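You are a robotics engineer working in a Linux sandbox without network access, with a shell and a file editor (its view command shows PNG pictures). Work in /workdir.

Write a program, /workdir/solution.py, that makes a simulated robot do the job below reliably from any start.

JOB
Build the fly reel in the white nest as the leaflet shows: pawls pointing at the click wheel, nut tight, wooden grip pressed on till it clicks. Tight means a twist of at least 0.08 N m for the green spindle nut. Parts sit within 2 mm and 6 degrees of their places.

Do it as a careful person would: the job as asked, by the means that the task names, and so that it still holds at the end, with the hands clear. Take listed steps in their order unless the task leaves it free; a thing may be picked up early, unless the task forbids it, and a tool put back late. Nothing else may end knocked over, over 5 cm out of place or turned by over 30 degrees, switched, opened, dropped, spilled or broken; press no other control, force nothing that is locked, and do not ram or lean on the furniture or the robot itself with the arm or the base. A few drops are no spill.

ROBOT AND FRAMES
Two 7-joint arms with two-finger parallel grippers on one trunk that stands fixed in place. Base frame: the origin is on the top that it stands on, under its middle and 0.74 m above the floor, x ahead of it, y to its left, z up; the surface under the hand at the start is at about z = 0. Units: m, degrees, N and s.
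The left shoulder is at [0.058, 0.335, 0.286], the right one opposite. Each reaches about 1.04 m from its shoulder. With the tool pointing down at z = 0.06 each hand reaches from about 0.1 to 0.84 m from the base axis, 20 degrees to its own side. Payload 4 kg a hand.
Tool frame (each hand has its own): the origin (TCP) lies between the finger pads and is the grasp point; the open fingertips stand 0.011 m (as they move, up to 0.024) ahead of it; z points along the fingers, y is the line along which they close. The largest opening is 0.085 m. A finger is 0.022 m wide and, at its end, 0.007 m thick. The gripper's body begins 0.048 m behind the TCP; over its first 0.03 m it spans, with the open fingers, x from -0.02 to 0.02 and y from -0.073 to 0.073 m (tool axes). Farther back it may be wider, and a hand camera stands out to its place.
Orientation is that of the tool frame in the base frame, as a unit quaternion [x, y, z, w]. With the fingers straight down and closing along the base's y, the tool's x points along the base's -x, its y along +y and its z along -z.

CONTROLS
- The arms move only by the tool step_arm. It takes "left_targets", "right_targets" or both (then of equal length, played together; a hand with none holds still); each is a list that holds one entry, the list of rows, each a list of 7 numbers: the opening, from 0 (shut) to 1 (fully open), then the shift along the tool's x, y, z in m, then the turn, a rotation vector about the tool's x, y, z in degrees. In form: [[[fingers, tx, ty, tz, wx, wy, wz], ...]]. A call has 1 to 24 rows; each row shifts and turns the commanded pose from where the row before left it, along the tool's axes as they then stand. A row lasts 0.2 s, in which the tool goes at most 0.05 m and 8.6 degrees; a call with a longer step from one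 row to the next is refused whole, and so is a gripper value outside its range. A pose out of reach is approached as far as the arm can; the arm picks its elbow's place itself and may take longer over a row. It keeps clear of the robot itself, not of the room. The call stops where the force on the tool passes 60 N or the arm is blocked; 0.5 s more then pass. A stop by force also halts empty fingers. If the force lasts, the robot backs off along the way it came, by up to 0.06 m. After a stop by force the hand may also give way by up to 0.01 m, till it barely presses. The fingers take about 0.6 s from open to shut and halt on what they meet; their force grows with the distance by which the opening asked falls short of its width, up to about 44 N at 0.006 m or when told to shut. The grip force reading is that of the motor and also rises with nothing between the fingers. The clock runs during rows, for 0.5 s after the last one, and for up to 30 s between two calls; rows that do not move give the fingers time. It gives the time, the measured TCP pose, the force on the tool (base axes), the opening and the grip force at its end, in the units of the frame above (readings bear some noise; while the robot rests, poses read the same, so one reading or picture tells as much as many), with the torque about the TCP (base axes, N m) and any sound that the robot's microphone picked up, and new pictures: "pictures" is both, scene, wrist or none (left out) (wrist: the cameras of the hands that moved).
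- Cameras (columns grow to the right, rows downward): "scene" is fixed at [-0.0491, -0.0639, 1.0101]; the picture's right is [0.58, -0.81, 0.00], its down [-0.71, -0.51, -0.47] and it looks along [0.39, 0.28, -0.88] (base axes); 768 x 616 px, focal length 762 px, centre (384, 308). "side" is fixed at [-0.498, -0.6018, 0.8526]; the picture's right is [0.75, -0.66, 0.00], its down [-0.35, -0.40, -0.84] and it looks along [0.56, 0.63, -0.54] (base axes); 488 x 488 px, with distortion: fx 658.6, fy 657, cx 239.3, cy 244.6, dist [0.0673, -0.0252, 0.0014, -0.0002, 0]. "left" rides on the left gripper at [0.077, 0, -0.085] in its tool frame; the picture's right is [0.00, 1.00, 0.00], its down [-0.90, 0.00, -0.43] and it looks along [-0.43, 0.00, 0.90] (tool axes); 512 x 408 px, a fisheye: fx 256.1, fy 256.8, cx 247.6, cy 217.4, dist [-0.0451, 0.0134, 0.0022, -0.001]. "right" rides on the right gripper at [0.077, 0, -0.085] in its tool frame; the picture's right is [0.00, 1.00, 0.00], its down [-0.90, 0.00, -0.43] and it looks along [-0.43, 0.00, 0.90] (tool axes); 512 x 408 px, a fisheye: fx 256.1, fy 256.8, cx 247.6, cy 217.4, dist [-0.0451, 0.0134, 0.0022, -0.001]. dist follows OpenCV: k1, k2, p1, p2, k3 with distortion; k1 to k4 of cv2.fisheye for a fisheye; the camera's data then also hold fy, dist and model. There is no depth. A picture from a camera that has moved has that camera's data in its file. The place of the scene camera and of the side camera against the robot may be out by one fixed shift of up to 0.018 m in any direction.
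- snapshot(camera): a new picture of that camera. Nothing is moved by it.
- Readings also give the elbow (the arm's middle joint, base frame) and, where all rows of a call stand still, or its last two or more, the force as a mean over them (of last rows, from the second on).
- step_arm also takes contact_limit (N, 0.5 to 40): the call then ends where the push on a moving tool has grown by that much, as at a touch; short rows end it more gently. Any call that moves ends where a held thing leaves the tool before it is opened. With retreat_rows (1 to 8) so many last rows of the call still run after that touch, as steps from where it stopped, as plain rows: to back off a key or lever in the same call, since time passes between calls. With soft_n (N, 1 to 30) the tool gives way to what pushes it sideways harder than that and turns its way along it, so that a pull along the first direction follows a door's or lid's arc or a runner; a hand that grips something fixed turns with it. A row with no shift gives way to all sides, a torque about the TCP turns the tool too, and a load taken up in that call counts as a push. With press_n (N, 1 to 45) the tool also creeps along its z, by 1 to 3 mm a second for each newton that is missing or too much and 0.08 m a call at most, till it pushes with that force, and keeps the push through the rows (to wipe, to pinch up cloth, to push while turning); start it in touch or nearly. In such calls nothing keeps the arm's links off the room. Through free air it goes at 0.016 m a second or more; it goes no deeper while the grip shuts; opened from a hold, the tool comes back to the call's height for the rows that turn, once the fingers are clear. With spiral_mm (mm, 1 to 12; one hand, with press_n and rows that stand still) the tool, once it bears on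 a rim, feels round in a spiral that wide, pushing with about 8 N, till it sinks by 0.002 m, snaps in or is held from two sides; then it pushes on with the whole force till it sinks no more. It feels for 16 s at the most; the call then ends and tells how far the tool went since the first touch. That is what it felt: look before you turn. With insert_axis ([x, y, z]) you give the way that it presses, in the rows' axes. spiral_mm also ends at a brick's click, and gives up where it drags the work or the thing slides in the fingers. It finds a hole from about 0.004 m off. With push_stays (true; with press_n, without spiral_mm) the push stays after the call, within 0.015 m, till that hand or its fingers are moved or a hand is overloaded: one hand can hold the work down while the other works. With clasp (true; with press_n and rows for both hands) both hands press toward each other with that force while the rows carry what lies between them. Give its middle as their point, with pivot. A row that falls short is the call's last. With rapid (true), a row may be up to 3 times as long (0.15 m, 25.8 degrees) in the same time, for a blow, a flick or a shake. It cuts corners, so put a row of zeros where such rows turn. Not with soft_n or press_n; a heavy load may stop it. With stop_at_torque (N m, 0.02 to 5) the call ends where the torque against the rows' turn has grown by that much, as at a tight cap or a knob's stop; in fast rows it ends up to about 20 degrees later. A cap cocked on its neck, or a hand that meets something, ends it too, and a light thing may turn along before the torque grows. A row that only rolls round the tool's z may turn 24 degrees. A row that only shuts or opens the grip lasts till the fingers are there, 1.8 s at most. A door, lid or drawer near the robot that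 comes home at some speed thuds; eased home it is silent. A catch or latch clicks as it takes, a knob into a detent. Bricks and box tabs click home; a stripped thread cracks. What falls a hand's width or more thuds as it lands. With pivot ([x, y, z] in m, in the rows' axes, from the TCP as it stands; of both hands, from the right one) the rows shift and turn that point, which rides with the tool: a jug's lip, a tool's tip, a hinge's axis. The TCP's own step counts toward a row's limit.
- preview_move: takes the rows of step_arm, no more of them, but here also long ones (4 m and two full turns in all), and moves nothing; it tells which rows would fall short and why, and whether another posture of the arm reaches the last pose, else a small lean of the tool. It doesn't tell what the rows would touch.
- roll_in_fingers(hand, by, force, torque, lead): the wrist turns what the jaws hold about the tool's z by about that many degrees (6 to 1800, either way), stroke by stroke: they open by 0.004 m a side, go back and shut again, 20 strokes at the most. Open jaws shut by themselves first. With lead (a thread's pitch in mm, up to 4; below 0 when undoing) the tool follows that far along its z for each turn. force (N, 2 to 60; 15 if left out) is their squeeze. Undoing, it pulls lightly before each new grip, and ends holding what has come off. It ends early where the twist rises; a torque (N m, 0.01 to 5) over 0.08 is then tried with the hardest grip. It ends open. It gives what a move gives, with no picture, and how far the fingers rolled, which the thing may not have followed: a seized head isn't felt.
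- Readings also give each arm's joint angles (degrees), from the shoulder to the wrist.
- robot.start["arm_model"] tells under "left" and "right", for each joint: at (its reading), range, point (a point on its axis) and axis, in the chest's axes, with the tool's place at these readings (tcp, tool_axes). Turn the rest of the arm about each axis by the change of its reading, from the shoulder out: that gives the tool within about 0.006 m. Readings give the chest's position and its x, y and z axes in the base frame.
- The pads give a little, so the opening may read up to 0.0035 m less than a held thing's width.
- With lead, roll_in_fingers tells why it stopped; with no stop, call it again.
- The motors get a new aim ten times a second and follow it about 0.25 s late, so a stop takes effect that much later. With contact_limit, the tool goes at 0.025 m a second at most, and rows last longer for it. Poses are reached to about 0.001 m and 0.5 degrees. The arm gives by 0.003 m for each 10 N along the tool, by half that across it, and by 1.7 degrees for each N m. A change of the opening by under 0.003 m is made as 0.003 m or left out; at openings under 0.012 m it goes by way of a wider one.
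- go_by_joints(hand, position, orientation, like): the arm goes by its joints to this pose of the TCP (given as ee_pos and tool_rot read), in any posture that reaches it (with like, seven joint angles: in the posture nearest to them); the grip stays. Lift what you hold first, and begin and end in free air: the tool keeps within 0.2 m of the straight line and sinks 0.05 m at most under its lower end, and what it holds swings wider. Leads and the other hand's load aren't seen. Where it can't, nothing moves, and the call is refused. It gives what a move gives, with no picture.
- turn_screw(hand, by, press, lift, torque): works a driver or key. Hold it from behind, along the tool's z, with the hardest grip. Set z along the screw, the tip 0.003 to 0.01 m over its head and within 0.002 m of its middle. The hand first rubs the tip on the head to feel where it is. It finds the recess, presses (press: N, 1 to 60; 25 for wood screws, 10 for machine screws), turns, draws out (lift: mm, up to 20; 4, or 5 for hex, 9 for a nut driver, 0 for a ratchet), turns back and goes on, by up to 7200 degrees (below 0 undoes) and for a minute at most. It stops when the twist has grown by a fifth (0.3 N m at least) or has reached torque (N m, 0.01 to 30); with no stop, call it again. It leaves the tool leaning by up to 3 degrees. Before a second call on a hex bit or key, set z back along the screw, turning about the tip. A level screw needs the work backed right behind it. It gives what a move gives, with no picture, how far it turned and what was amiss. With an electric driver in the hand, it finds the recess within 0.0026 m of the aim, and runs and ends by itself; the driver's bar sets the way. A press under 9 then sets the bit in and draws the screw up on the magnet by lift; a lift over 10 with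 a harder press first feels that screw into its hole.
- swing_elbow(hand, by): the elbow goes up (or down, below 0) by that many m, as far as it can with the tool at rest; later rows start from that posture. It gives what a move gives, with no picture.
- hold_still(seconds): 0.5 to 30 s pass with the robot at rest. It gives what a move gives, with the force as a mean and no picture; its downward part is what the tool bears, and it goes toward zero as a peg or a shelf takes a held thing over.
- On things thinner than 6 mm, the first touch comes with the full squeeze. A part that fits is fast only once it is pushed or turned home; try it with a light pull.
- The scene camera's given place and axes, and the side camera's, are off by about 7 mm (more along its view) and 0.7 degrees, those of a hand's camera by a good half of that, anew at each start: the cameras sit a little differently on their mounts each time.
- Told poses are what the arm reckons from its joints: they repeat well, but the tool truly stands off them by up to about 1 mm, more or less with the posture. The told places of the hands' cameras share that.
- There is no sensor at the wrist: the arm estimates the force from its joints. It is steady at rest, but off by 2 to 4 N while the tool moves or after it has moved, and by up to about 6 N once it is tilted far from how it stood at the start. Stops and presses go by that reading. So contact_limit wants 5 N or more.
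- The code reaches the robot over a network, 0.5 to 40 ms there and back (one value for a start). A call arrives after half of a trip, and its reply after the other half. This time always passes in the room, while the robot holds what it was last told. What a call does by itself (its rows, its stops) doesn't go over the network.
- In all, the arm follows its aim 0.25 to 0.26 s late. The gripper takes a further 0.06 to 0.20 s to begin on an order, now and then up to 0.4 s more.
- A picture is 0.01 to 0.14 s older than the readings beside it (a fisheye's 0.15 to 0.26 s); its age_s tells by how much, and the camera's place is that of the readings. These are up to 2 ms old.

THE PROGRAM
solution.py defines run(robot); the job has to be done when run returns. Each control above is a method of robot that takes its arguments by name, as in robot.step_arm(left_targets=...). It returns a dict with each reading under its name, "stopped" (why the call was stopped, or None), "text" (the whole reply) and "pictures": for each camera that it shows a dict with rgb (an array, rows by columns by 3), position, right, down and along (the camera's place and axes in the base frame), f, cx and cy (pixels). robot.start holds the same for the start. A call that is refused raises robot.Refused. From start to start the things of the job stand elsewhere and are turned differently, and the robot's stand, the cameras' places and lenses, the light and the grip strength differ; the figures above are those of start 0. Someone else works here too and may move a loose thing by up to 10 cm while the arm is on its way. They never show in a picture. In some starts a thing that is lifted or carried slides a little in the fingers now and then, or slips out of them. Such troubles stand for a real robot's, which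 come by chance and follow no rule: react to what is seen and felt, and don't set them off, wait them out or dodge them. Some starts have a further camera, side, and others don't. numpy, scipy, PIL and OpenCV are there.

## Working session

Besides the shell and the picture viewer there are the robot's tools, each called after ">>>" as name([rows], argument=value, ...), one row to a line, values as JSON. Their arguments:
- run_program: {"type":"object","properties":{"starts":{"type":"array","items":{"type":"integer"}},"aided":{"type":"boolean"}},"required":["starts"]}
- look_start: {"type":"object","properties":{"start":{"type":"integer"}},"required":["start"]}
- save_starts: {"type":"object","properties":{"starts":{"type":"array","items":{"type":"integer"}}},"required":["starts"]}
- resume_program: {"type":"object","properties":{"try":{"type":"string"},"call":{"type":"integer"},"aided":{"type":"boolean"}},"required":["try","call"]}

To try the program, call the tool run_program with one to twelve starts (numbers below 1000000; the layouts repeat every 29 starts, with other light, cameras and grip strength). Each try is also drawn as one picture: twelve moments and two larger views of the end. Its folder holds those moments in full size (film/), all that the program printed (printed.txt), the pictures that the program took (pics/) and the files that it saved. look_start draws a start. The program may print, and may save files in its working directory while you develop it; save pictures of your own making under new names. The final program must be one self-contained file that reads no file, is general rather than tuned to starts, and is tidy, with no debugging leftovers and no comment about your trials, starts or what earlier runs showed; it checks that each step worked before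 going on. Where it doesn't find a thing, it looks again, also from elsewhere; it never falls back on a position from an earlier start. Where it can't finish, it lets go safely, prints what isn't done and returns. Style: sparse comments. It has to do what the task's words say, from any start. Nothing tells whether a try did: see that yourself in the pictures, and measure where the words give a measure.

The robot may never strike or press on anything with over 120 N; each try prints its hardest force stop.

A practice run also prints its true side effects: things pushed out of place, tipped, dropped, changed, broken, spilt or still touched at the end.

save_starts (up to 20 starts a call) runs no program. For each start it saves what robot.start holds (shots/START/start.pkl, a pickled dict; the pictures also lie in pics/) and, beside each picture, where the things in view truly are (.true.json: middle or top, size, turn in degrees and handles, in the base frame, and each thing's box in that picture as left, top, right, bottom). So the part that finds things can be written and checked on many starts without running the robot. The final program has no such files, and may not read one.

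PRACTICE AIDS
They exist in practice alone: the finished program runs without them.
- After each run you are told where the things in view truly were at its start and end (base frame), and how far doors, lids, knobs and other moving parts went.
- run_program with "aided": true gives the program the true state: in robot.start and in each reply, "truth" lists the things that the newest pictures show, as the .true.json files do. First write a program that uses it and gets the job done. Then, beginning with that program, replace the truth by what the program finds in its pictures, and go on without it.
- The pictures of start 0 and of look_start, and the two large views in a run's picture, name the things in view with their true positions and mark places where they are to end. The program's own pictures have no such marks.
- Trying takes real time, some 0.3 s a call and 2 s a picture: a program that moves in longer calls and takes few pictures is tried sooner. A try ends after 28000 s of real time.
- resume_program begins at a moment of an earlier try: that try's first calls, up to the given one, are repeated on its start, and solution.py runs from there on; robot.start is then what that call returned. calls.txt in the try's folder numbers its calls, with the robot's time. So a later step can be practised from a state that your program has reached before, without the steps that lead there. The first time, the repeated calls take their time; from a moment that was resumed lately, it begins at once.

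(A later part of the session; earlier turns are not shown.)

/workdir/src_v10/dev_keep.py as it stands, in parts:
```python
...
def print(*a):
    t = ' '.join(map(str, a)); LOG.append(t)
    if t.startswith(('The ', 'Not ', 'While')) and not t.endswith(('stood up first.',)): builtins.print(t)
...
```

>>> run_program(starts=[152,153,154,155,156,157,158,159,160,161,162,163])

```text
start 152: the program ran to its end; ended at 948 s after 415 calls; force stops 0; side effects: none; picture: runs/093_start152/film.png
truly, at the start (base frame, m): fly reel frame middle [0.32, 0.416, 0.031], turned -124.0 degrees; bronze click wheel middle [0.227, 0.087, 0.004], turned -159.0 degrees; red pawl middle [0.113, -0.016, 0.004], turned 95.0 degrees; pawl spring middle [0.449, 0.144, 0.004], turned 163.0 degrees; small spool bearing middle [0.231, 0.218, 0.004], turned 13.0 degrees; red pawl middle [0.108, -0.064, 0.004], turned -150.0 degrees; pawl spring middle [0.216, 0.01, 0.004], turned -59.0 degrees; small spool bearing middle [0.137, 0.298, 0.004], turned 24.0 degrees; brass bearing spacer middle [0.181, 0.248, 0.007], turned 70.0 degrees; fly reel spool middle [0.401, -0.042, 0.02], turned 15.0 degrees; green spindle nut middle [0.449, 0.207, 0.007], turned -84.0 degrees; wooden grip middle [0.276, 0.085, 0.007], turned 175.0 degrees; knurled rotor nut middle [0.372, -0.151, 0.007], turned -90.0 degrees; rusty bearing middle [0.302, -0.151, 0.006], turned -90.0 degrees; fly reel leaflet middle [0.606, 0.194, 0.133], turned -90.0 degrees; care kit leaflet middle [0.545, 0.754, 0.133], turned -90.0 degrees
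truly, at the end (base frame, m): fly reel frame middle [0.341, 0.195, 0.037], turned -90.0 degrees; bronze click wheel middle [0.333, 0.195, 0.016], turned -136.0 degrees; red pawl middle [0.333, 0.174, 0.014], turned -89.0 degrees; pawl spring middle [0.329, 0.164, 0.014], turned -90.0 degrees; small spool bearing middle [0.333, 0.195, 0.023], turned -2.0 degrees; red pawl middle [0.333, 0.216, 0.014], turned 89.0 degrees; pawl spring middle [0.336, 0.226, 0.014], turned 90.0 degrees; small spool bearing middle [0.333, 0.195, 0.045], turned 37.0 degrees; brass bearing spacer middle [0.333, 0.195, 0.034], turned 55.0 degrees; fly reel spool middle [0.337, 0.193, 0.063], turned -84.0 degrees; green spindle nut middle [0.449, 0.207, 0.007], turned -84.0 degrees; wooden grip middle [0.276, 0.085, 0.007], turned 175.0 degrees; orange wax stick middle [0.171, 0.906, 0.028], turned -90.0 degrees; gear brush middle [0.101, 0.886, 0.045], turned -90.0 degrees; yellow grease jar middle [0.102, 0.827, 0.021], turned -90.0 degrees; white oiler middle [0.102, 0.684, 0.04], turned -90.0 degrees
The frame once more: it slipped out of the fingers.
The frame once more: it slipped out of the fingers.
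The pawl once more: it slipped out of the fingers.
The pawl once more: it lay elsewhere.
The pawl once more: it had to be tipped over first.
The pawl once more: it lay elsewhere.
The bearing once more: it slipped out of the fingers.
The bearing once more: it lay elsewhere.
The spool once more: it slipped out of the fingers.
Not done: no spool is to be seen. Still to fit: spool, nut, grip

start 153: the program ran to its end; ended at 860 s after 351 calls; force stops 0; side effects: none; picture: runs/093_start153/film.png
truly, at the start (base frame, m): fly reel frame middle [0.375, 0.25, 0.031], turned 70.0 degrees; bronze click wheel middle [0.106, -0.024, 0.004], turned 23.0 degrees; red pawl middle [0.296, -0.082, 0.004], turned 155.0 degrees; pawl spring middle [0.28, -0.216, 0.004], turned -112.0 degrees; small spool bearing middle [0.166, 0.337, 0.004], turned -89.0 degrees; red pawl middle [0.259, -0.084, 0.004], turned 41.0 degrees; pawl spring middle [0.177, -0.022, 0.004], turned -109.0 degrees; small spool bearing middle [0.395, 0.147, 0.004], turned -79.0 degrees; brass bearing spacer middle [0.471, 0.107, 0.007], turned 20.0 degrees; fly reel spool middle [0.392, -0.11, 0.02], turned -93.0 degrees; green spindle nut middle [0.123, 0.174, 0.007], turned 124.0 degrees; wooden grip middle [0.229, 0.196, 0.007], turned -56.0 degrees; winged drag nut middle [0.389, -0.331, 0.01], turned -95.0 degrees; knurled rotor nut middle [0.344, -0.277, 0.007], turned -95.0 degrees; fly reel leaflet middle [0.608, 0.045, 0.133], turned -95.0 degrees; bearing retainer middle [0.318, -0.335, 0.005], turned -95.0 degrees
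truly, at the end (base frame, m): fly reel frame middle [0.344, 0.07, 0.037], turned -95.0 degrees; bronze click wheel middle [0.337, 0.071, 0.015], turned 65.0 degrees; red pawl middle [0.335, 0.05, 0.014], turned -95.0 degrees; pawl spring middle [0.343, 0.102, 0.014], turned 85.0 degrees; small spool bearing middle [0.337, 0.071, 0.045], turned -122.0 degrees; red pawl middle [0.338, 0.092, 0.014], turned 84.0 degrees; pawl spring middle [0.33, 0.041, 0.014], turned -95.0 degrees; small spool bearing middle [0.337, 0.071, 0.023], turned -99.0 degrees; brass bearing spacer middle [0.337, 0.071, 0.034], turned 16.0 degrees; fly reel spool middle [0.337, 0.071, 0.041], turned -97.0 degrees; green spindle nut middle [0.336, 0.071, 0.066], turned 114.0 degrees; wooden grip middle [0.332, 0.033, 0.062], turned -113.0 degrees; green cleaner flask middle [0.176, 0.837, 0.04], turned -95.0 degrees; surf reel spool middle [0.306, -0.574, 0.025], turned -95.0 degrees; scrap tray middle [0.181, -0.566, 0.011], turned -95.0 degrees; care kit case middle [0.338, 0.588, 0.012], turned -95.0 degrees
The click wheel once more: it had to be moved first.
The bearing once more: it had to be moved first.
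The grip once more: it had to be moved first.
The grip once more: it had to be stood up first.
The fly reel is built.

start 154: the program ran to its end; ended at 923 s after 376 calls; force stops 0; side effects: none; picture: runs/093_start154/film.png
truly, at the start (base frame, m): fly reel frame middle [0.398, 0.245, 0.031], turned 166.0 degrees; bronze click wheel middle [0.104, 0.061, 0.004], turned -5.0 degrees; red pawl middle [0.242, -0.201, 0.004], turned -121.0 degrees; pawl spring middle [0.264, -0.136, 0.004], turned -88.0 degrees; small spool bearing middle [0.31, 0.323, 0.004], turned 164.0 degrees; red pawl middle [0.137, -0.071, 0.004], turned -20.0 degrees; pawl spring middle [0.456, 0.11, 0.004], turned -146.0 degrees; small spool bearing middle [0.148, 0.182, 0.004], turned 28.0 degrees; brass bearing spacer middle [0.11, 0.262, 0.007], turned -125.0 degrees; fly reel spool middle [0.379, -0.1, 0.02], turned -123.0 degrees; green spindle nut middle [0.202, 0.028, 0.007], turned 73.0 degrees; wooden grip middle [0.235, 0.141, 0.007], turned 71.0 degrees; fly reel leaflet middle [0.604, 0.031, 0.133], turned -96.0 degrees; knurled rotor nut middle [0.335, -0.287, 0.007], turned -96.0 degrees; winged drag nut middle [0.38, -0.342, 0.01], turned -96.0 degrees; rusty bearing middle [0.266, -0.28, 0.006], turned -96.0 degrees
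truly, at the end (base frame, m): fly reel frame middle [0.34, 0.059, 0.037], turned -95.0 degrees; bronze click wheel middle [0.332, 0.06, 0.015], turned 37.0 degrees; red pawl middle [0.33, 0.039, 0.014], turned -93.0 degrees; pawl spring middle [0.338, 0.09, 0.014], turned 85.0 degrees; small spool bearing middle [0.332, 0.06, 0.045], turned 143.0 degrees; red pawl middle [0.333, 0.081, 0.014], turned 88.0 degrees; pawl spring middle [0.325, 0.029, 0.014], turned -96.0 degrees; small spool bearing middle [0.332, 0.06, 0.023], turned 8.0 degrees; brass bearing spacer middle [0.332, 0.06, 0.034], turned -161.0 degrees; fly reel spool middle [0.332, 0.06, 0.041], turned -97.0 degrees; green spindle nut middle [0.332, 0.06, 0.066], turned 100.0 degrees; wooden grip middle [0.327, 0.022, 0.062], turned 68.0 degrees; gear brush middle [0.176, 0.772, 0.045], turned -96.0 degrees; green cleaner flask middle [0.181, 0.828, 0.04], turned -96.0 degrees; orange wax stick middle [0.247, 0.785, 0.028], turned -96.0 degrees; yellow grease jar middle [0.169, 0.714, 0.021], turned -96.0 degrees
The pawl once more: it slipped out of the fingers.
The pawl once more: it had to be tipped over first.
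The spacer once more: it had to be moved first.
The grip once more: it had to be stood up first.
The fly reel is built.

start 155: the program ran to its end; ended at 916 s after 350 calls; force stops 0; side effects: none; picture: runs/093_start155/film.png
truly, at the start (base frame, m): fly reel frame middle [0.381, 0.29, 0.031], turned -81.0 degrees; bronze click wheel middle [0.228, -0.023, 0.004], turned -124.0 degrees; red pawl middle [0.207, 0.039, 0.004], turned -53.0 degrees; pawl spring middle [0.193, 0.204, 0.004], turned 60.0 degrees; small spool bearing middle [0.224, 0.38, 0.004], turned -7.0 degrees; red pawl middle [0.23, -0.164, 0.004], turned -162.0 degrees; pawl spring middle [0.285, 0.176, 0.004], turned 52.0 degrees; small spool bearing middle [0.441, 0.087, 0.004], turned -91.0 degrees; brass bearing spacer middle [0.419, 0.168, 0.007], turned 163.0 degrees; fly reel spool middle [0.333, -0.167, 0.02], turned -59.0 degrees; green spindle nut middle [0.112, 0.094, 0.007], turned -145.0 degrees; wooden grip middle [0.299, -0.018, 0.007], turned 148.0 degrees; fly reel leaflet middle [0.578, -0.004, 0.133], turned -93.0 degrees; care kit case middle [0.323, 0.6, 0.012], turned -94.0 degrees; care kit leaflet middle [0.585, 0.628, 0.133], turned -94.0 degrees; knurled rotor nut middle [0.353, -0.264, 0.007], turned -94.0 degrees
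truly, at the end (base frame, m): fly reel frame middle [0.343, 0.083, 0.037], turned -94.0 degrees; bronze click wheel middle [0.334, 0.084, 0.015], turned -99.0 degrees; red pawl middle [0.333, 0.063, 0.014], turned -97.0 degrees; pawl spring middle [0.329, 0.053, 0.014], turned -95.0 degrees; red pawl middle [0.336, 0.105, 0.014], turned 86.0 degrees; pawl spring middle [0.341, 0.115, 0.014], turned 85.0 degrees; small spool bearing middle [0.335, 0.084, 0.023], turned -94.0 degrees; brass bearing spacer middle [0.334, 0.084, 0.034], turned 142.0 degrees; fly reel spool middle [0.335, 0.084, 0.041], turned -95.0 degrees; green spindle nut middle [0.335, 0.084, 0.066], turned -104.0 degrees; wooden grip middle [0.331, 0.046, 0.062], turned 144.0 degrees; white oiler middle [0.137, 0.587, 0.04], turned -94.0 degrees; surf reel spool middle [0.324, -0.562, 0.025], turned -94.0 degrees; scrap tray middle [0.199, -0.557, 0.011], turned -94.0 degrees; bearing tube middle [0.134, 0.533, 0.029], turned -94.0 degrees; care kit case middle [0.323, 0.6, 0.012], turned -94.0 degrees
The spring once more: it had to be moved first.
The spacer once more: it was not where it had been seen.
The bearing once more: it had to be moved first.
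The grip once more: it had to be stood up first.
The fly reel is built.

start 156: the program ran to its end; ended at 804 s after 341 calls; force stops 0; side effects: none; picture: runs/093_start156/film.png
truly, at the start (base frame, m): fly reel frame middle [0.354, 0.347, 0.031], turned 35.0 degrees; bronze click wheel middle [0.1, 0.095, 0.004], turned 119.0 degrees; red pawl middle [0.326, 0.046, 0.004], turned -157.0 degrees; pawl spring middle [0.437, 0.02, 0.004], turned 28.0 degrees; small spool bearing middle [0.171, 0.394, 0.004], turned 50.0 degrees; red pawl middle [0.246, -0.021, 0.004], turned 144.0 degrees; pawl spring middle [0.209, 0.191, 0.004], turned 178.0 degrees; small spool bearing middle [0.374, 0.024, 0.004], turned -150.0 degrees; brass bearing spacer middle [0.133, 0.278, 0.007], turned -126.0 degrees; fly reel spool middle [0.425, -0.075, 0.02], turned 98.0 degrees; green spindle nut middle [0.165, 0.216, 0.007], turned -170.0 degrees; wooden grip middle [0.172, 0.053, 0.007], turned -37.0 degrees; care kit leaflet middle [0.573, 0.698, 0.133], turned -91.0 degrees; knurled rotor nut middle [0.38, -0.203, 0.007], turned -91.0 degrees; care kit case middle [0.314, 0.658, 0.012], turned -91.0 degrees; rusty bearing middle [0.31, -0.202, 0.006], turned -91.0 degrees
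truly, at the end (base frame, m): fly reel frame middle [0.355, 0.143, 0.037], turned -91.0 degrees; bronze click wheel middle [0.347, 0.144, 0.015], turned 163.0 degrees; red pawl middle [0.347, 0.122, 0.014], turned -90.0 degrees; pawl spring middle [0.351, 0.174, 0.014], turned 90.0 degrees; small spool bearing middle [0.347, 0.143, 0.045], turned 34.0 degrees; red pawl middle [0.347, 0.164, 0.014], turned 89.0 degrees; pawl spring middle [0.343, 0.113, 0.014], turned -90.0 degrees; small spool bearing middle [0.347, 0.144, 0.023], turned -134.0 degrees; brass bearing spacer middle [0.347, 0.144, 0.034], turned -143.0 degrees; fly reel spool middle [0.347, 0.143, 0.041], turned -90.0 degrees; green spindle nut middle [0.347, 0.143, 0.066], turned 162.0 degrees; wooden grip middle [0.347, 0.105, 0.061], turned -61.0 degrees; white oiler middle [0.128, 0.637, 0.04], turned -91.0 degrees; care kit case middle [0.314, 0.658, 0.012], turned -91.0 degrees; bearing tube middle [0.127, 0.583, 0.029], turned -91.0 degrees; care kit leaflet middle [0.573, 0.698, 0.133], turned -91.0 degrees
The spring once more: it had to be moved first.
The spacer once more: it had to be moved first.
The bearing once more: it had to be moved first.
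The grip once more: it had to be stood up first.
The fly reel is built.

start 157: the program ran to its end; ended at 766 s after 307 calls; force stops 0; side effects: none; picture: runs/093_start157/film.png
truly, at the start (base frame, m): fly reel frame middle [0.342, 0.3, 0.031], turned -106.0 degrees; bronze click wheel middle [0.094, 0.013, 0.004], turned 15.0 degrees; red pawl middle [0.248, -0.139, 0.004], turned 141.0 degrees; pawl spring middle [0.156, 0.035, 0.004], turned 139.0 degrees; small spool bearing middle [0.24, 0.347, 0.004], turned 164.0 degrees; red pawl middle [0.083, -0.13, 0.004], turned -137.0 degrees; pawl spring middle [0.273, -0.016, 0.004], turned -180.0 degrees; small spool bearing middle [0.135, 0.12, 0.004], turned -109.0 degrees; brass bearing spacer middle [0.463, 0.137, 0.007], turned -150.0 degrees; fly reel spool middle [0.411, -0.087, 0.02], turned -172.0 degrees; green spindle nut middle [0.181, 0.09, 0.007], turned 26.0 degrees; wooden grip middle [0.237, 0.005, 0.007], turned 46.0 degrees; fly reel leaflet middle [0.585, 0.112, 0.133], turned -91.0 degrees; knurled rotor nut middle [0.359, -0.227, 0.007], turned -91.0 degrees; winged drag nut middle [0.408, -0.277, 0.01], turned -91.0 degrees; rusty bearing middle [0.289, -0.226, 0.006], turned -91.0 degrees
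truly, at the end (base frame, m): fly reel frame middle [0.332, 0.119, 0.037], turned -90.0 degrees; bronze click wheel middle [0.325, 0.119, 0.016], turned 60.0 degrees; red pawl middle [0.325, 0.14, 0.014], turned 90.0 degrees; pawl spring middle [0.328, 0.15, 0.014], turned 90.0 degrees; small spool bearing middle [0.325, 0.119, 0.045], turned 150.0 degrees; red pawl middle [0.324, 0.098, 0.014], turned -89.0 degrees; pawl spring middle [0.321, 0.088, 0.014], turned -90.0 degrees; small spool bearing middle [0.324, 0.119, 0.023], turned -124.0 degrees; brass bearing spacer middle [0.324, 0.119, 0.034], turned -149.0 degrees; fly reel spool middle [0.325, 0.119, 0.041], turned -91.0 degrees; green spindle nut middle [0.324, 0.119, 0.066], turned 12.0 degrees; wooden grip middle [0.324, 0.081, 0.062], turned 58.0 degrees; gear brush middle [0.104, 0.814, 0.045], turned -91.0 degrees; green cleaner flask middle [0.104, 0.87, 0.04], turned -91.0 degrees; yellow grease jar middle [0.103, 0.755, 0.021], turned -91.0 degrees; white oiler middle [0.101, 0.612, 0.04], turned -91.0 degrees
The click wheel once more: it had to be moved first.
The grip once more: it had to be stood up first.
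The fly reel is built.

start 158: the program ran to its end; ended at 814 s after 333 calls; force stops 0; side effects: none; picture: runs/093_start158/film.png
truly, at the start (base frame, m): fly reel frame middle [0.349, 0.294, 0.031], turned -21.0 degrees; bronze click wheel middle [0.149, 0.047, 0.004], turned 8.0 degrees; red pawl middle [0.081, 0.047, 0.004], turned -45.0 degrees; pawl spring middle [0.251, -0.156, 0.004], turned 53.0 degrees; small spool bearing middle [0.126, 0.142, 0.004], turned -66.0 degrees; red pawl middle [0.222, -0.103, 0.004], turned -153.0 degrees; pawl spring middle [0.205, -0.003, 0.004], turned 167.0 degrees; small spool bearing middle [0.44, 0.169, 0.004], turned -78.0 degrees; brass bearing spacer middle [0.041, 0.216, 0.007], turned 31.0 degrees; fly reel spool middle [0.33, -0.047, 0.02], turned 163.0 degrees; green spindle nut middle [0.224, 0.231, 0.007], turned 139.0 degrees; wooden grip middle [0.169, 0.218, 0.007], turned -67.0 degrees; fly reel leaflet middle [0.572, 0.108, 0.133], turned -88.0 degrees; knurled rotor nut middle [0.348, -0.243, 0.007], turned -88.0 degrees; winged drag nut middle [0.399, -0.292, 0.01], turned -88.0 degrees; rusty bearing middle [0.278, -0.245, 0.006], turned -88.0 degrees
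truly, at the end (base frame, m): fly reel frame middle [0.307, 0.101, 0.037], turned -88.0 degrees; bronze click wheel middle [0.299, 0.101, 0.015], turned 39.0 degrees; red pawl middle [0.298, 0.122, 0.014], turned 93.0 degrees; pawl spring middle [0.302, 0.132, 0.014], turned 92.0 degrees; small spool bearing middle [0.299, 0.101, 0.045], turned -93.0 degrees; red pawl middle [0.3, 0.08, 0.014], turned -86.0 degrees; pawl spring middle [0.297, 0.069, 0.014], turned -88.0 degrees; small spool bearing middle [0.299, 0.101, 0.023], turned -91.0 degrees; brass bearing spacer middle [0.299, 0.101, 0.034], turned -34.0 degrees; fly reel spool middle [0.299, 0.101, 0.041], turned -88.0 degrees; green spindle nut middle [0.299, 0.101, 0.066], turned 131.0 degrees; wooden grip middle [0.301, 0.063, 0.061], turned -87.0 degrees; gear brush middle [0.049, 0.786, 0.045], turned -88.0 degrees; green cleaner flask middle [0.048, 0.842, 0.04], turned -88.0 degrees; yellow grease jar middle [0.051, 0.727, 0.021], turned -88.0 degrees; pink swab carton middle [0.053, 0.652, 0.031], turned -88.0 degrees
The frame once more: it lay elsewhere.
The pawl once more: it had to be moved first.
The grip once more: it had to be moved first.
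The grip once more: it had to be stood up first.
The fly reel is built.

start 159: the program ran to its end; ended at 1125 s after 433 calls; force stops 0; side effects: none; picture: runs/093_start159/film.png
truly, at the start (base frame, m): fly reel frame middle [0.197, 0.36, 0.031], turned -71.0 degrees; bronze click wheel middle [0.137, 0.138, 0.004], turned -96.0 degrees; red pawl middle [0.155, -0.016, 0.004], turned -54.0 degrees; pawl spring middle [0.514, -0.071, 0.004], turned 2.0 degrees; small spool bearing middle [0.402, 0.398, 0.004], turned -15.0 degrees; red pawl middle [0.205, 0.007, 0.004], turned -159.0 degrees; pawl spring middle [0.243, -0.152, 0.004], turned -64.0 degrees; small spool bearing middle [0.37, 0.312, 0.004], turned 128.0 degrees; brass bearing spacer middle [0.467, 0.189, 0.007], turned 117.0 degrees; fly reel spool middle [0.34, -0.003, 0.02], turned -36.0 degrees; green spindle nut middle [0.317, 0.305, 0.007], turned -84.0 degrees; wooden grip middle [0.266, 0.169, 0.007], turned 90.0 degrees; fly reel leaflet middle [0.614, 0.195, 0.133], turned -85.0 degrees; knurled rotor nut middle [0.409, -0.167, 0.007], turned -85.0 degrees; winged drag nut middle [0.463, -0.213, 0.01], turned -85.0 degrees; bearing retainer middle [0.394, -0.229, 0.005], turned -85.0 degrees
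truly, at the end (base frame, m): fly reel frame middle [0.349, 0.174, 0.037], turned -85.0 degrees; bronze click wheel middle [0.341, 0.173, 0.015], turned -132.0 degrees; red pawl middle [0.343, 0.153, 0.014], turned -85.0 degrees; pawl spring middle [0.341, 0.142, 0.014], turned -84.0 degrees; small spool bearing middle [0.341, 0.173, 0.045], turned -55.0 degrees; red pawl middle [0.34, 0.194, 0.014], turned 98.0 degrees; pawl spring middle [0.342, 0.205, 0.014], turned 95.0 degrees; small spool bearing middle [0.342, 0.173, 0.023], turned 104.0 degrees; brass bearing spacer middle [0.342, 0.173, 0.034], turned 104.0 degrees; fly reel spool middle [0.342, 0.173, 0.041], turned -85.0 degrees; green spindle nut middle [0.341, 0.173, 0.066], turned -106.0 degrees; wooden grip middle [0.345, 0.135, 0.062], turned 36.0 degrees; orange wax stick middle [0.124, 0.87, 0.028], turned -85.0 degrees; gear brush middle [0.056, 0.845, 0.045], turned -85.0 degrees; yellow grease jar middle [0.061, 0.786, 0.021], turned -85.0 degrees; pink swab carton middle [0.067, 0.711, 0.031], turned -85.0 degrees
The click wheel once more: it slipped out of the fingers.
The click wheel once more: it lay elsewhere.
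The spring once more: it had to be moved first.
The spring once more: it slipped out of the fingers.
The spring once more: it lay elsewhere.
The grip once more: it had to be moved first.
The grip once more: it had to be stood up first.
The fly reel is built.

start 160: the program ran to its end; ended at 648 s after 303 calls; force stops 0; side effects: none; picture: runs/093_start160/film.png
truly, at the start (base frame, m): fly reel frame middle [0.38, 0.36, 0.031], turned 7.0 degrees; bronze click wheel middle [0.237, 0.056, 0.004], turned -106.0 degrees; red pawl middle [0.064, 0.057, 0.004], turned 4.0 degrees; pawl spring middle [0.269, 0.333, 0.004], turned -125.0 degrees; small spool bearing middle [0.191, 0.251, 0.004], turned -86.0 degrees; red pawl middle [0.211, 0.005, 0.004], turned 135.0 degrees; pawl spring middle [0.169, -0.066, 0.004], turned 172.0 degrees; small spool bearing middle [0.24, 0.242, 0.004], turned 180.0 degrees; brass bearing spacer middle [0.292, 0.404, 0.007], turned -15.0 degrees; fly reel spool middle [0.405, -0.019, 0.02], turned -38.0 degrees; green spindle nut middle [0.14, 0.258, 0.007], turned -118.0 degrees; wooden grip middle [0.18, 0.087, 0.007], turned -59.0 degrees; care kit leaflet middle [0.516, 0.725, 0.133], turned -87.0 degrees; care kit case middle [0.26, 0.668, 0.012], turned -87.0 degrees; fly reel leaflet middle [0.602, 0.168, 0.133], turned -87.0 degrees; knurled rotor nut middle [0.384, -0.187, 0.007], turned -87.0 degrees
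truly, at the end (base frame, m): fly reel frame middle [0.336, 0.157, 0.037], turned -88.0 degrees; bronze click wheel middle [0.328, 0.156, 0.016], turned -73.0 degrees; red pawl middle [0.329, 0.135, 0.014], turned -91.0 degrees; pawl spring middle [0.326, 0.125, 0.014], turned -88.0 degrees; small spool bearing middle [0.328, 0.157, 0.045], turned -113.0 degrees; red pawl middle [0.327, 0.177, 0.014], turned 89.0 degrees; pawl spring middle [0.331, 0.187, 0.014], turned 93.0 degrees; small spool bearing middle [0.328, 0.156, 0.023], turned 168.0 degrees; brass bearing spacer middle [0.328, 0.157, 0.034], turned -74.0 degrees; fly reel spool middle [0.405, -0.019, 0.02], turned -38.0 degrees; green spindle nut middle [0.14, 0.258, 0.007], turned -118.0 degrees; wooden grip middle [0.18, 0.087, 0.007], turned -59.0 degrees; orange wax stick middle [0.136, 0.86, 0.028], turned -87.0 degrees; gear brush middle [0.067, 0.836, 0.045], turned -87.0 degrees; yellow grease jar middle [0.07, 0.778, 0.021], turned -87.0 degrees; pink swab carton middle [0.073, 0.703, 0.031], turned -87.0 degrees
The pawl once more: it had to be moved first.
The spring once more: it slipped out of the fingers.
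The spring once more: it had to be moved first.
Not done: a pawl no longer points at the click wheel. Still to fit: spool, nut, grip

start 161: the program ran to its end; ended at 864 s after 332 calls; force stops 0; side effects: none; picture: runs/093_start161/film.png
truly, at the start (base frame, m): fly reel frame middle [0.35, 0.415, 0.031], turned 170.0 degrees; bronze click wheel middle [0.177, 0.075, 0.004], turned -164.0 degrees; red pawl middle [0.268, 0.053, 0.004], turned -133.0 degrees; pawl spring middle [0.199, 0.013, 0.004], turned -84.0 degrees; small spool bearing middle [0.159, 0.375, 0.004], turned -55.0 degrees; red pawl middle [0.115, -0.028, 0.004], turned 119.0 degrees; pawl spring middle [0.446, -0.116, 0.004], turned 120.0 degrees; small spool bearing middle [0.347, 0.299, 0.004], turned 135.0 degrees; brass bearing spacer middle [0.386, 0.281, 0.007], turned -74.0 degrees; fly reel spool middle [0.404, 0.057, 0.02], turned -54.0 degrees; green spindle nut middle [0.118, 0.171, 0.007], turned -89.0 degrees; wooden grip middle [0.269, 0.302, 0.007], turned -54.0 degrees; knurled rotor nut middle [0.417, -0.163, 0.007], turned -84.0 degrees; fly reel leaflet middle [0.588, 0.201, 0.133], turned -83.0 degrees; winged drag nut middle [0.473, -0.207, 0.01], turned -84.0 degrees; rusty bearing middle [0.348, -0.171, 0.006], turned -84.0 degrees
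truly, at the end (base frame, m): fly reel frame middle [0.346, 0.177, 0.037], turned -83.0 degrees; bronze click wheel middle [0.338, 0.176, 0.015], turned -127.0 degrees; red pawl middle [0.341, 0.155, 0.014], turned -83.0 degrees; pawl spring middle [0.338, 0.145, 0.014], turned -83.0 degrees; small spool bearing middle [0.339, 0.176, 0.045], turned -107.0 degrees; red pawl middle [0.336, 0.197, 0.014], turned 96.0 degrees; pawl spring middle [0.338, 0.207, 0.014], turned 97.0 degrees; small spool bearing middle [0.338, 0.176, 0.023], turned 113.0 degrees; brass bearing spacer middle [0.338, 0.176, 0.034], turned -97.0 degrees; fly reel spool middle [0.338, 0.176, 0.041], turned -82.0 degrees; green spindle nut middle [0.338, 0.176, 0.066], turned -108.0 degrees; wooden grip middle [0.344, 0.138, 0.061], turned -38.0 degrees; orange wax stick middle [0.101, 0.865, 0.028], turned -84.0 degrees; care kit leaflet middle [0.489, 0.756, 0.133], turned -84.0 degrees; care kit case middle [0.237, 0.682, 0.012], turned -84.0 degrees
The bearing once more: it had to be moved first.
The grip once more: it had to be moved first.
The grip once more: it had to be stood up first.
The fly reel is built.

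start 162: the program ran to its end; ended at 844 s after 343 calls; force stops 0; side effects: none; picture: runs/093_start162/film.png
truly, at the start (base frame, m): fly reel frame middle [0.431, 0.276, 0.031], turned -97.0 degrees; bronze click wheel middle [0.121, 0.049, 0.004], turned 153.0 degrees; red pawl middle [0.147, -0.068, 0.004], turned -81.0 degrees; pawl spring middle [0.506, 0.169, 0.004], turned 40.0 degrees; small spool bearing middle [0.143, -0.009, 0.004], turned 116.0 degrees; red pawl middle [0.162, -0.133, 0.004], turned -127.0 degrees; pawl spring middle [0.227, -0.019, 0.004], turned -150.0 degrees; small spool bearing middle [0.351, 0.164, 0.004], turned 81.0 degrees; brass bearing spacer middle [0.252, 0.102, 0.007], turned 111.0 degrees; fly reel spool middle [0.345, -0.172, 0.02], turned 144.0 degrees; green spindle nut middle [0.133, 0.175, 0.007], turned 30.0 degrees; wooden grip middle [0.212, 0.056, 0.007], turned -150.0 degrees; fly reel leaflet middle [0.625, 0.006, 0.133], turned -96.0 degrees; care kit case middle [0.366, 0.554, 0.012], turned -96.0 degrees; care kit leaflet middle [0.628, 0.569, 0.133], turned -96.0 degrees; knurled rotor nut middle [0.354, -0.311, 0.007], turned -96.0 degrees
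truly, at the end (base frame, m): fly reel frame middle [0.361, 0.036, 0.037], turned -96.0 degrees; bronze click wheel middle [0.353, 0.037, 0.015], turned -168.0 degrees; red pawl middle [0.352, 0.016, 0.014], turned -95.0 degrees; pawl spring middle [0.361, 0.067, 0.014], turned 84.0 degrees; small spool bearing middle [0.354, 0.037, 0.045], turned 95.0 degrees; red pawl middle [0.356, 0.058, 0.014], turned 87.0 degrees; pawl spring middle [0.347, 0.006, 0.014], turned -96.0 degrees; small spool bearing middle [0.353, 0.037, 0.023], turned 75.0 degrees; brass bearing spacer middle [0.353, 0.037, 0.034], turned 91.0 degrees; fly reel spool middle [0.353, 0.037, 0.041], turned -98.0 degrees; green spindle nut middle [0.353, 0.037, 0.066], turned 2.0 degrees; wooden grip middle [0.348, -0.001, 0.061], turned -159.0 degrees; gear brush middle [0.202, 0.75, 0.045], turned -96.0 degrees; green cleaner flask middle [0.208, 0.806, 0.04], turned -96.0 degrees; pink swab carton middle [0.187, 0.617, 0.031], turned -96.0 degrees; surf reel spool middle [0.31, -0.608, 0.025], turned -96.0 degrees
The pawl once more: it was not where it had been seen.
The grip once more: it had to be moved first.
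The grip once more: it had to be stood up first.
The fly reel is built.

start 163: the program ran to its end; ended at 824 s after 331 calls; force stops 0; side effects: none; picture: runs/093_start163/film.png
truly, at the start (base frame, m): fly reel frame middle [0.239, 0.301, 0.031], turned -166.0 degrees; bronze click wheel middle [0.243, 0.063, 0.004], turned -96.0 degrees; red pawl middle [0.115, -0.005, 0.004], turned -174.0 degrees; pawl spring middle [0.099, -0.192, 0.004], turned 123.0 degrees; small spool bearing middle [0.212, 0.392, 0.004], turned -120.0 degrees; red pawl middle [0.111, -0.066, 0.004], turned 20.0 degrees; pawl spring middle [0.187, 0.143, 0.004], turned -92.0 degrees; small spool bearing middle [0.455, -0.035, 0.004], turned -6.0 degrees; brass bearing spacer middle [0.212, 0.205, 0.007], turned 32.0 degrees; fly reel spool middle [0.362, -0.055, 0.02], turned -160.0 degrees; green spindle nut middle [0.095, 0.158, 0.007], turned 75.0 degrees; wooden grip middle [0.27, -0.108, 0.007], turned 89.0 degrees; fly reel leaflet middle [0.616, 0.119, 0.133], turned -86.0 degrees; knurled rotor nut middle [0.409, -0.242, 0.007], turned -86.0 degrees; rusty bearing middle [0.339, -0.248, 0.006], turned -86.0 degrees; winged drag nut middle [0.463, -0.288, 0.01], turned -86.0 degrees
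truly, at the end (base frame, m): fly reel frame middle [0.351, 0.1, 0.037], turned -85.0 degrees; bronze click wheel middle [0.343, 0.099, 0.015], turned -106.0 degrees; red pawl middle [0.345, 0.078, 0.014], turned -87.0 degrees; pawl spring middle [0.344, 0.13, 0.014], turned 95.0 degrees; small spool bearing middle [0.343, 0.099, 0.045], turned -130.0 degrees; red pawl middle [0.341, 0.12, 0.014], turned 96.0 degrees; pawl spring middle [0.342, 0.068, 0.014], turned -85.0 degrees; small spool bearing middle [0.343, 0.099, 0.023], turned 1.0 degrees; brass bearing spacer middle [0.343, 0.099, 0.034], turned 22.0 degrees; fly reel spool middle [0.343, 0.099, 0.041], turned -85.0 degrees; green spindle nut middle [0.343, 0.099, 0.066], turned 58.0 degrees; wooden grip middle [0.346, 0.061, 0.061], turned 155.0 degrees; orange wax stick middle [0.13, 0.797, 0.028], turned -86.0 degrees; gear brush middle [0.062, 0.772, 0.045], turned -86.0 degrees; green cleaner flask middle [0.058, 0.827, 0.04], turned -86.0 degrees; yellow grease jar middle [0.066, 0.713, 0.021], turned -86.0 degrees
The bearing once more: it had to be moved first.
The grip once more: it had to be moved first.
The grip once more: it had to be stood up first.
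The fly reel is built.
```

```bash
cd /workdir; ls runs/093_start160/pics | tail -16; tail -30 runs/093_start160/calls.txt; ls runs/093_start152/pics | grep png | tail -32 | tr '\n' ' '
```

```text
310_right.json
310_right.png
311_right.json
311_right.png
314_right.json
314_right.png
316_right.json
316_right.png
337_right.json
337_right.png
338_right.json
338_right.png
345_left.json
345_left.png
347_left.json
347_left.png
274 594.1 s step_arm
275 595.0 s step_arm
276 595.9 s step_arm
277 596.8 s step_arm
278 597.7 s step_arm
279 598.6 s step_arm
280 600.5 s step_arm
281 601.2 s step_arm
282 603.1 s step_arm
283 604.5 s step_arm
284 605.5 s step_arm
285 606.4 s step_arm
286 607.3 s step_arm
287 608.2 s step_arm
288 609.1 s step_arm
289 610.0 s step_arm
290 610.9 s step_arm
291 611.8 s step_arm
292 613.7 s step_arm
293 615.0 s step_arm
294 621.1 s step_arm
295 624.5 s step_arm
296 630.5 s step_arm
297 633.8 s step_arm
298 633.8 s preview_move
299 637.4 s step_arm
300 637.5 s preview_move
301 638.6 s step_arm
302 644.0 s step_arm
303 647.5 s step_arm
358_right.png 359_right.png 363_right.png 364_right.png 366_right.png 368_right.png 389_right.png 390_right.png 397_left.png 399_left.png 402_left.png 403_left.png 406_left.png 409_left.png 414_left.png 416_left.png 423_right.png 425_right.png 427_right.png 429_right.png 431_right.png 433_right.png 435_right.png 437_right.png 446_left.png 448_left.png 450_left.png 452_left.png 459_right.png 461_right.png 463_right.png 465_right.png 
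```

View /workdir/runs/093_start152/film.png

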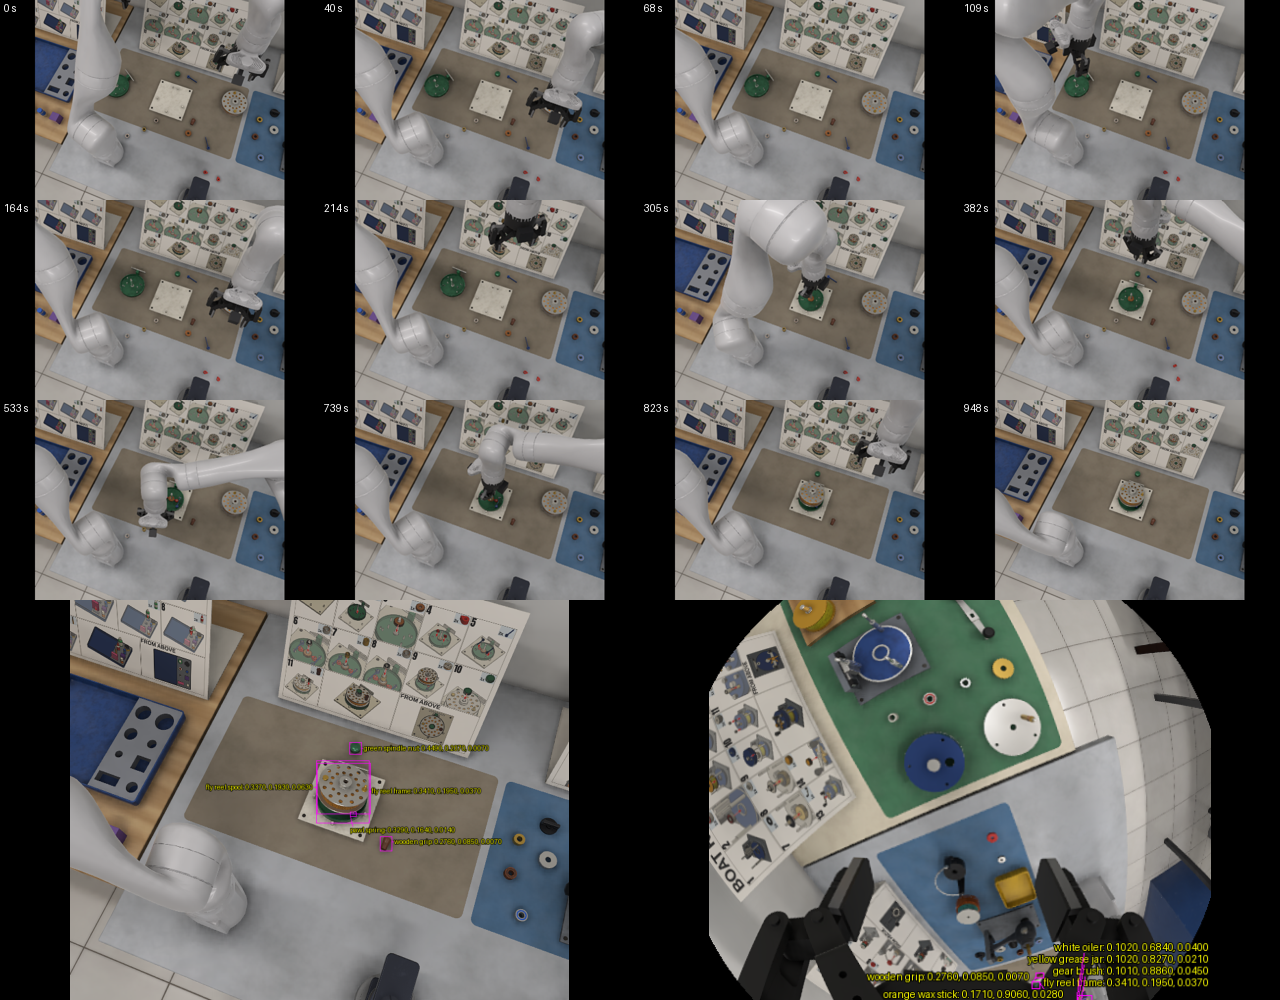

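```bash
cd /workdir && python3 - <<'E'
import cv2,glob,json,numpy as np
fs=sorted(glob.glob('runs/093_start152/pics/*.png'))
fs=[f for f in fs if 356<=int(f.split('/')[-1][:3])<=392]
print(json.load(open(fs[0][:-3]+'json')).keys())
ims=[]
for f in fs:
    j=json.load(open(f[:-3]+'json')); print(f[-14:],np.round(j['position'],3))
    im=cv2.imread(f)[40:400,70:430].copy(); cv2.putText(im,f[-13:-4],(3,14),0,0.5,(0,0,255),1); ims.append(im)
ims=ims[-8:]; ims+=[ims[0]*0]*(-len(ims)%4)
cv2.imwrite('v/a.png',np.vstack([np.hstack(ims[i:i+4]) for i in range(0,len(ims),4)]))
fs=sorted(glob.glob('runs/093_start160/pics/*.png'))
for f in fs[-50:]:
    j=json.load(open(f[:-3]+'json')); print(f[-14:-4],np.round(np.array(j['position'])*1000),end='; ')
E
sed -n 305,345p runs/093_start152/calls.txt | tr '\n' ';'
```

```text
dict_keys(['position', 'right', 'down', 'along', 'f', 'cx', 'cy', 'fy', 'dist', 'model', 'age_s'])
/358_right.png [0.256 0.297 0.191]
/359_right.png [0.256 0.298 0.125]
/363_right.png [0.298 0.361 0.19 ]
/364_right.png [0.298 0.362 0.126]
/366_right.png [0.298 0.362 0.112]
/368_right.png [0.354 0.27  0.19 ]
/389_right.png [0.353 0.27  0.158]
/390_right.png [0.354 0.27  0.186]
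s/130_left [284.  71. 189.]; s/131_left [285.  72. 124.]; s/133_left [285.  72. 112.]; s/137_left [332.  52. 144.]; s/141_left [332.  52. 179.]; /150_right [327. 314. 190.]; /152_right [326. 315. 126.]; /154_right [326. 315. 114.]; /156_right [382. 144. 146.]; /162_right [383. 146. 180.]; s/170_left [ 181. -127.  189.]; s/171_left [ 180. -125.  125.]; s/173_left [ 181. -125.  114.]; s/176_left [277. 166. 146.]; s/183_left [334. 409. 304.]; s/185_left [268. 380. 325.]; /192_right [336. -39. 306.]; /194_right [209. -48. 327.]; /196_right [209. 151. 327.]; /198_right [325. 159. 306.]; /202_right [276. 173. 190.]; /203_right [275. 173. 140.]; /206_right [274. 174. 128.]; /208_right [140. -35. 134.]; /212_right [140. -34. 155.]; /216_right [141. -36. 190.]; /217_right [140. -37. 123.]; /220_right [140. -36. 112.]; /222_right [275. 165. 144.]; /226_right [276. 165. 180.]; /230_right [163. 242. 190.]; /231_right [162. 242. 125.]; /233_right [162. 242. 110.]; /235_right [253. 174. 189.]; /259_right [254. 173. 167.]; /282_right [254. 174. 137.]; /283_right [254. 173. 186.]; s/292_left [360. 440. 188.]; s/293_left [359. 440. 130.]; s/295_left [360. 441. 111.]; s/298_left [396. 120. 190.]; s/302_left [398. 119. 183.]; /310_right [255. 212. 193.]; /311_right [256. 211. 128.]; /314_right [255. 212. 111.]; /316_right [367.  92. 191.]; /337_right [366.  93. 158.]; /338_right [366.  92. 185.]; s/345_left [405. 154. 205.]; s/347_left [405. 155. 204.]; 305 668.9 s step_arm;306 679.3 s step_arm;307 686.0 s go_by_joints;308 691.5 s step_arm;309 694.8 s step_arm;310 694.8 s preview_move;311 694.8 s preview_move;312 698.4 s step_arm;313 702.0 s step_arm;314 703.7 s preview_move;315 703.7 s preview_move;316 707.6 s step_arm;317 711.2 s step_arm;318 713.0 s step_arm;319 715.1 s step_arm;320 716.1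 s step_arm;321 718.4 s step_arm;322 719.4 s step_arm;323 721.8 s step_arm;324 722.7 s step_arm;325 723.6 s step_arm;326 724.6 s step_arm;327 725.5 s step_arm;328 726.4 s step_arm;329 728.3 s step_arm;330 729.0 s step_arm;331 731.0 s step_arm;332 731.9 s step_arm;333 732.8 s step_arm;334 733.7 s step_arm;335 734.7 s step_arm;336 735.6 s step_arm;337 736.5 s step_arm;338 737.4 s step_arm;339 738.3 s step_arm;340 739.3 s step_arm;341 741.2 s step_arm;342 742.5 s step_arm;343 748.0 s step_arm;344 754.4 s step_arm;345 756.3 s step_arm;
```

View /workdir/v/a.png

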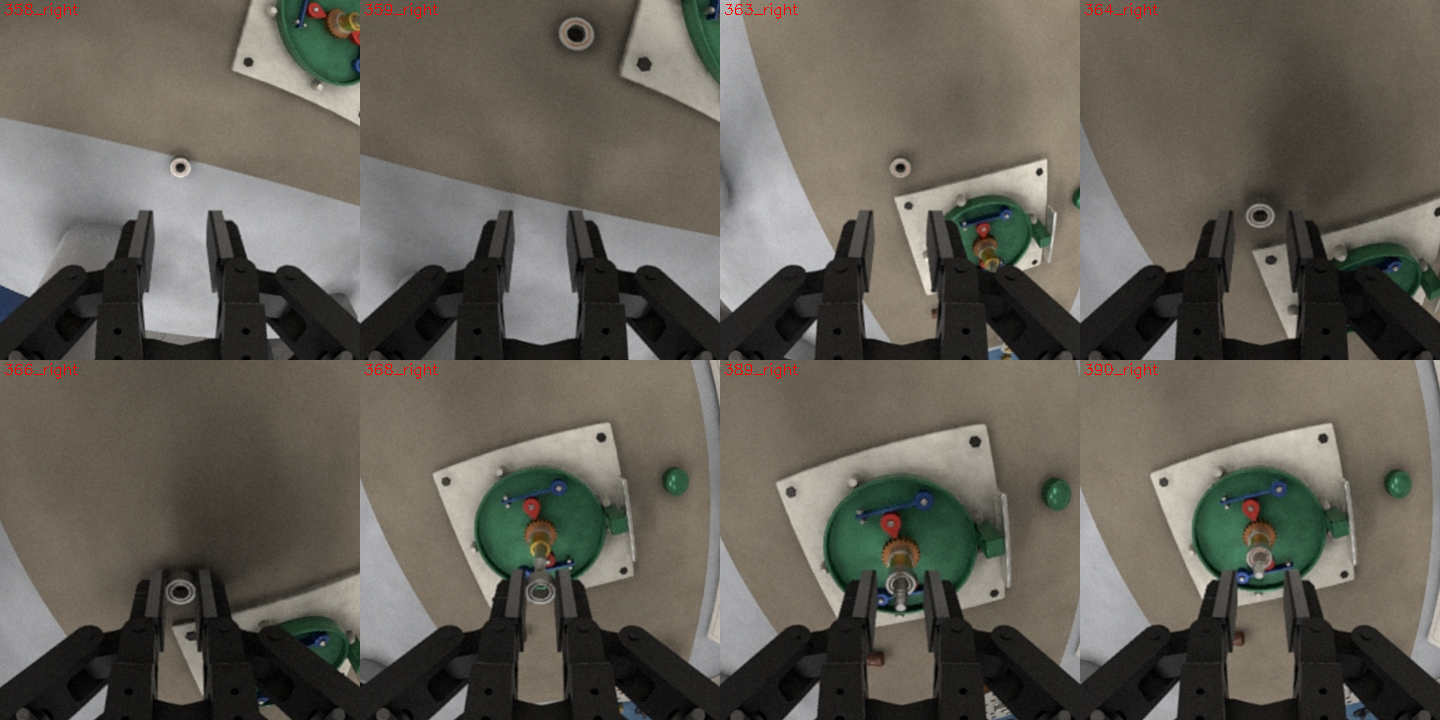

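```bash
cd /workdir && cat > pv.py <<'E'
import cv2,glob,json,numpy as np,sys
ims=[]
for a in sys.argv[1:]:
    run,lo,hi=a.split(':')
    for f in sorted(glob.glob(f'runs/{run}*/pics/*.png')):
        if int(lo)<=int(f.split('/')[-1][:3])<=int(hi):
            j=json.load(open(f[:-3]+'json')); print(f.split('/')[-1],np.round(j['position'],3))
            im=cv2.imread(f)[40:400,70:430].copy(); cv2.putText(im,f.split('/')[-1],(3,14),0,0.5,(0,0,255),1); ims.append(im)
ims+=[ims[0]*0]*(-len(ims)%4)
cv2.imwrite('v/a.png',np.vstack([np.hstack(ims[i:i+4]) for i in range(0,len(ims),4)]))
E
python3 pv.py 093_start152:397:409 093_start160:345:347; sed -n 345,368p runs/093_start152/calls.txt | tr '\n' ';'
```

```text
397_left.png [0.41  0.194 0.204]
399_left.png [0.41  0.194 0.204]
402_left.png [ 0.478 -0.062  0.211]
403_left.png [ 0.477 -0.063  0.155]
406_left.png [ 0.476 -0.062  0.134]
409_left.png [0.293 0.128 0.212]
345_left.png [0.405 0.154 0.205]
347_left.png [0.405 0.155 0.204]
345 756.3 s step_arm;346 762.4 s step_arm;347 765.5 s step_arm;348 765.6 s preview_move;349 769.2 s step_arm;350 769.3 s preview_move;351 770.5 s step_arm;352 770.6 s preview_move;353 770.6 s preview_move;354 773.5 s step_arm;355 776.8 s step_arm;356 778.7 s step_arm;357 780.6 s step_arm;358 781.7 s step_arm;359 787.0 s step_arm;360 787.9 s step_arm;361 789.0 s step_arm;362 790.7 s step_arm;363 790.7 s preview_move;364 796.0 s step_arm;365 800.8 s step_arm;366 800.8 s preview_move;367 802.9 s step_arm;368 807.4 s step_arm;
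```

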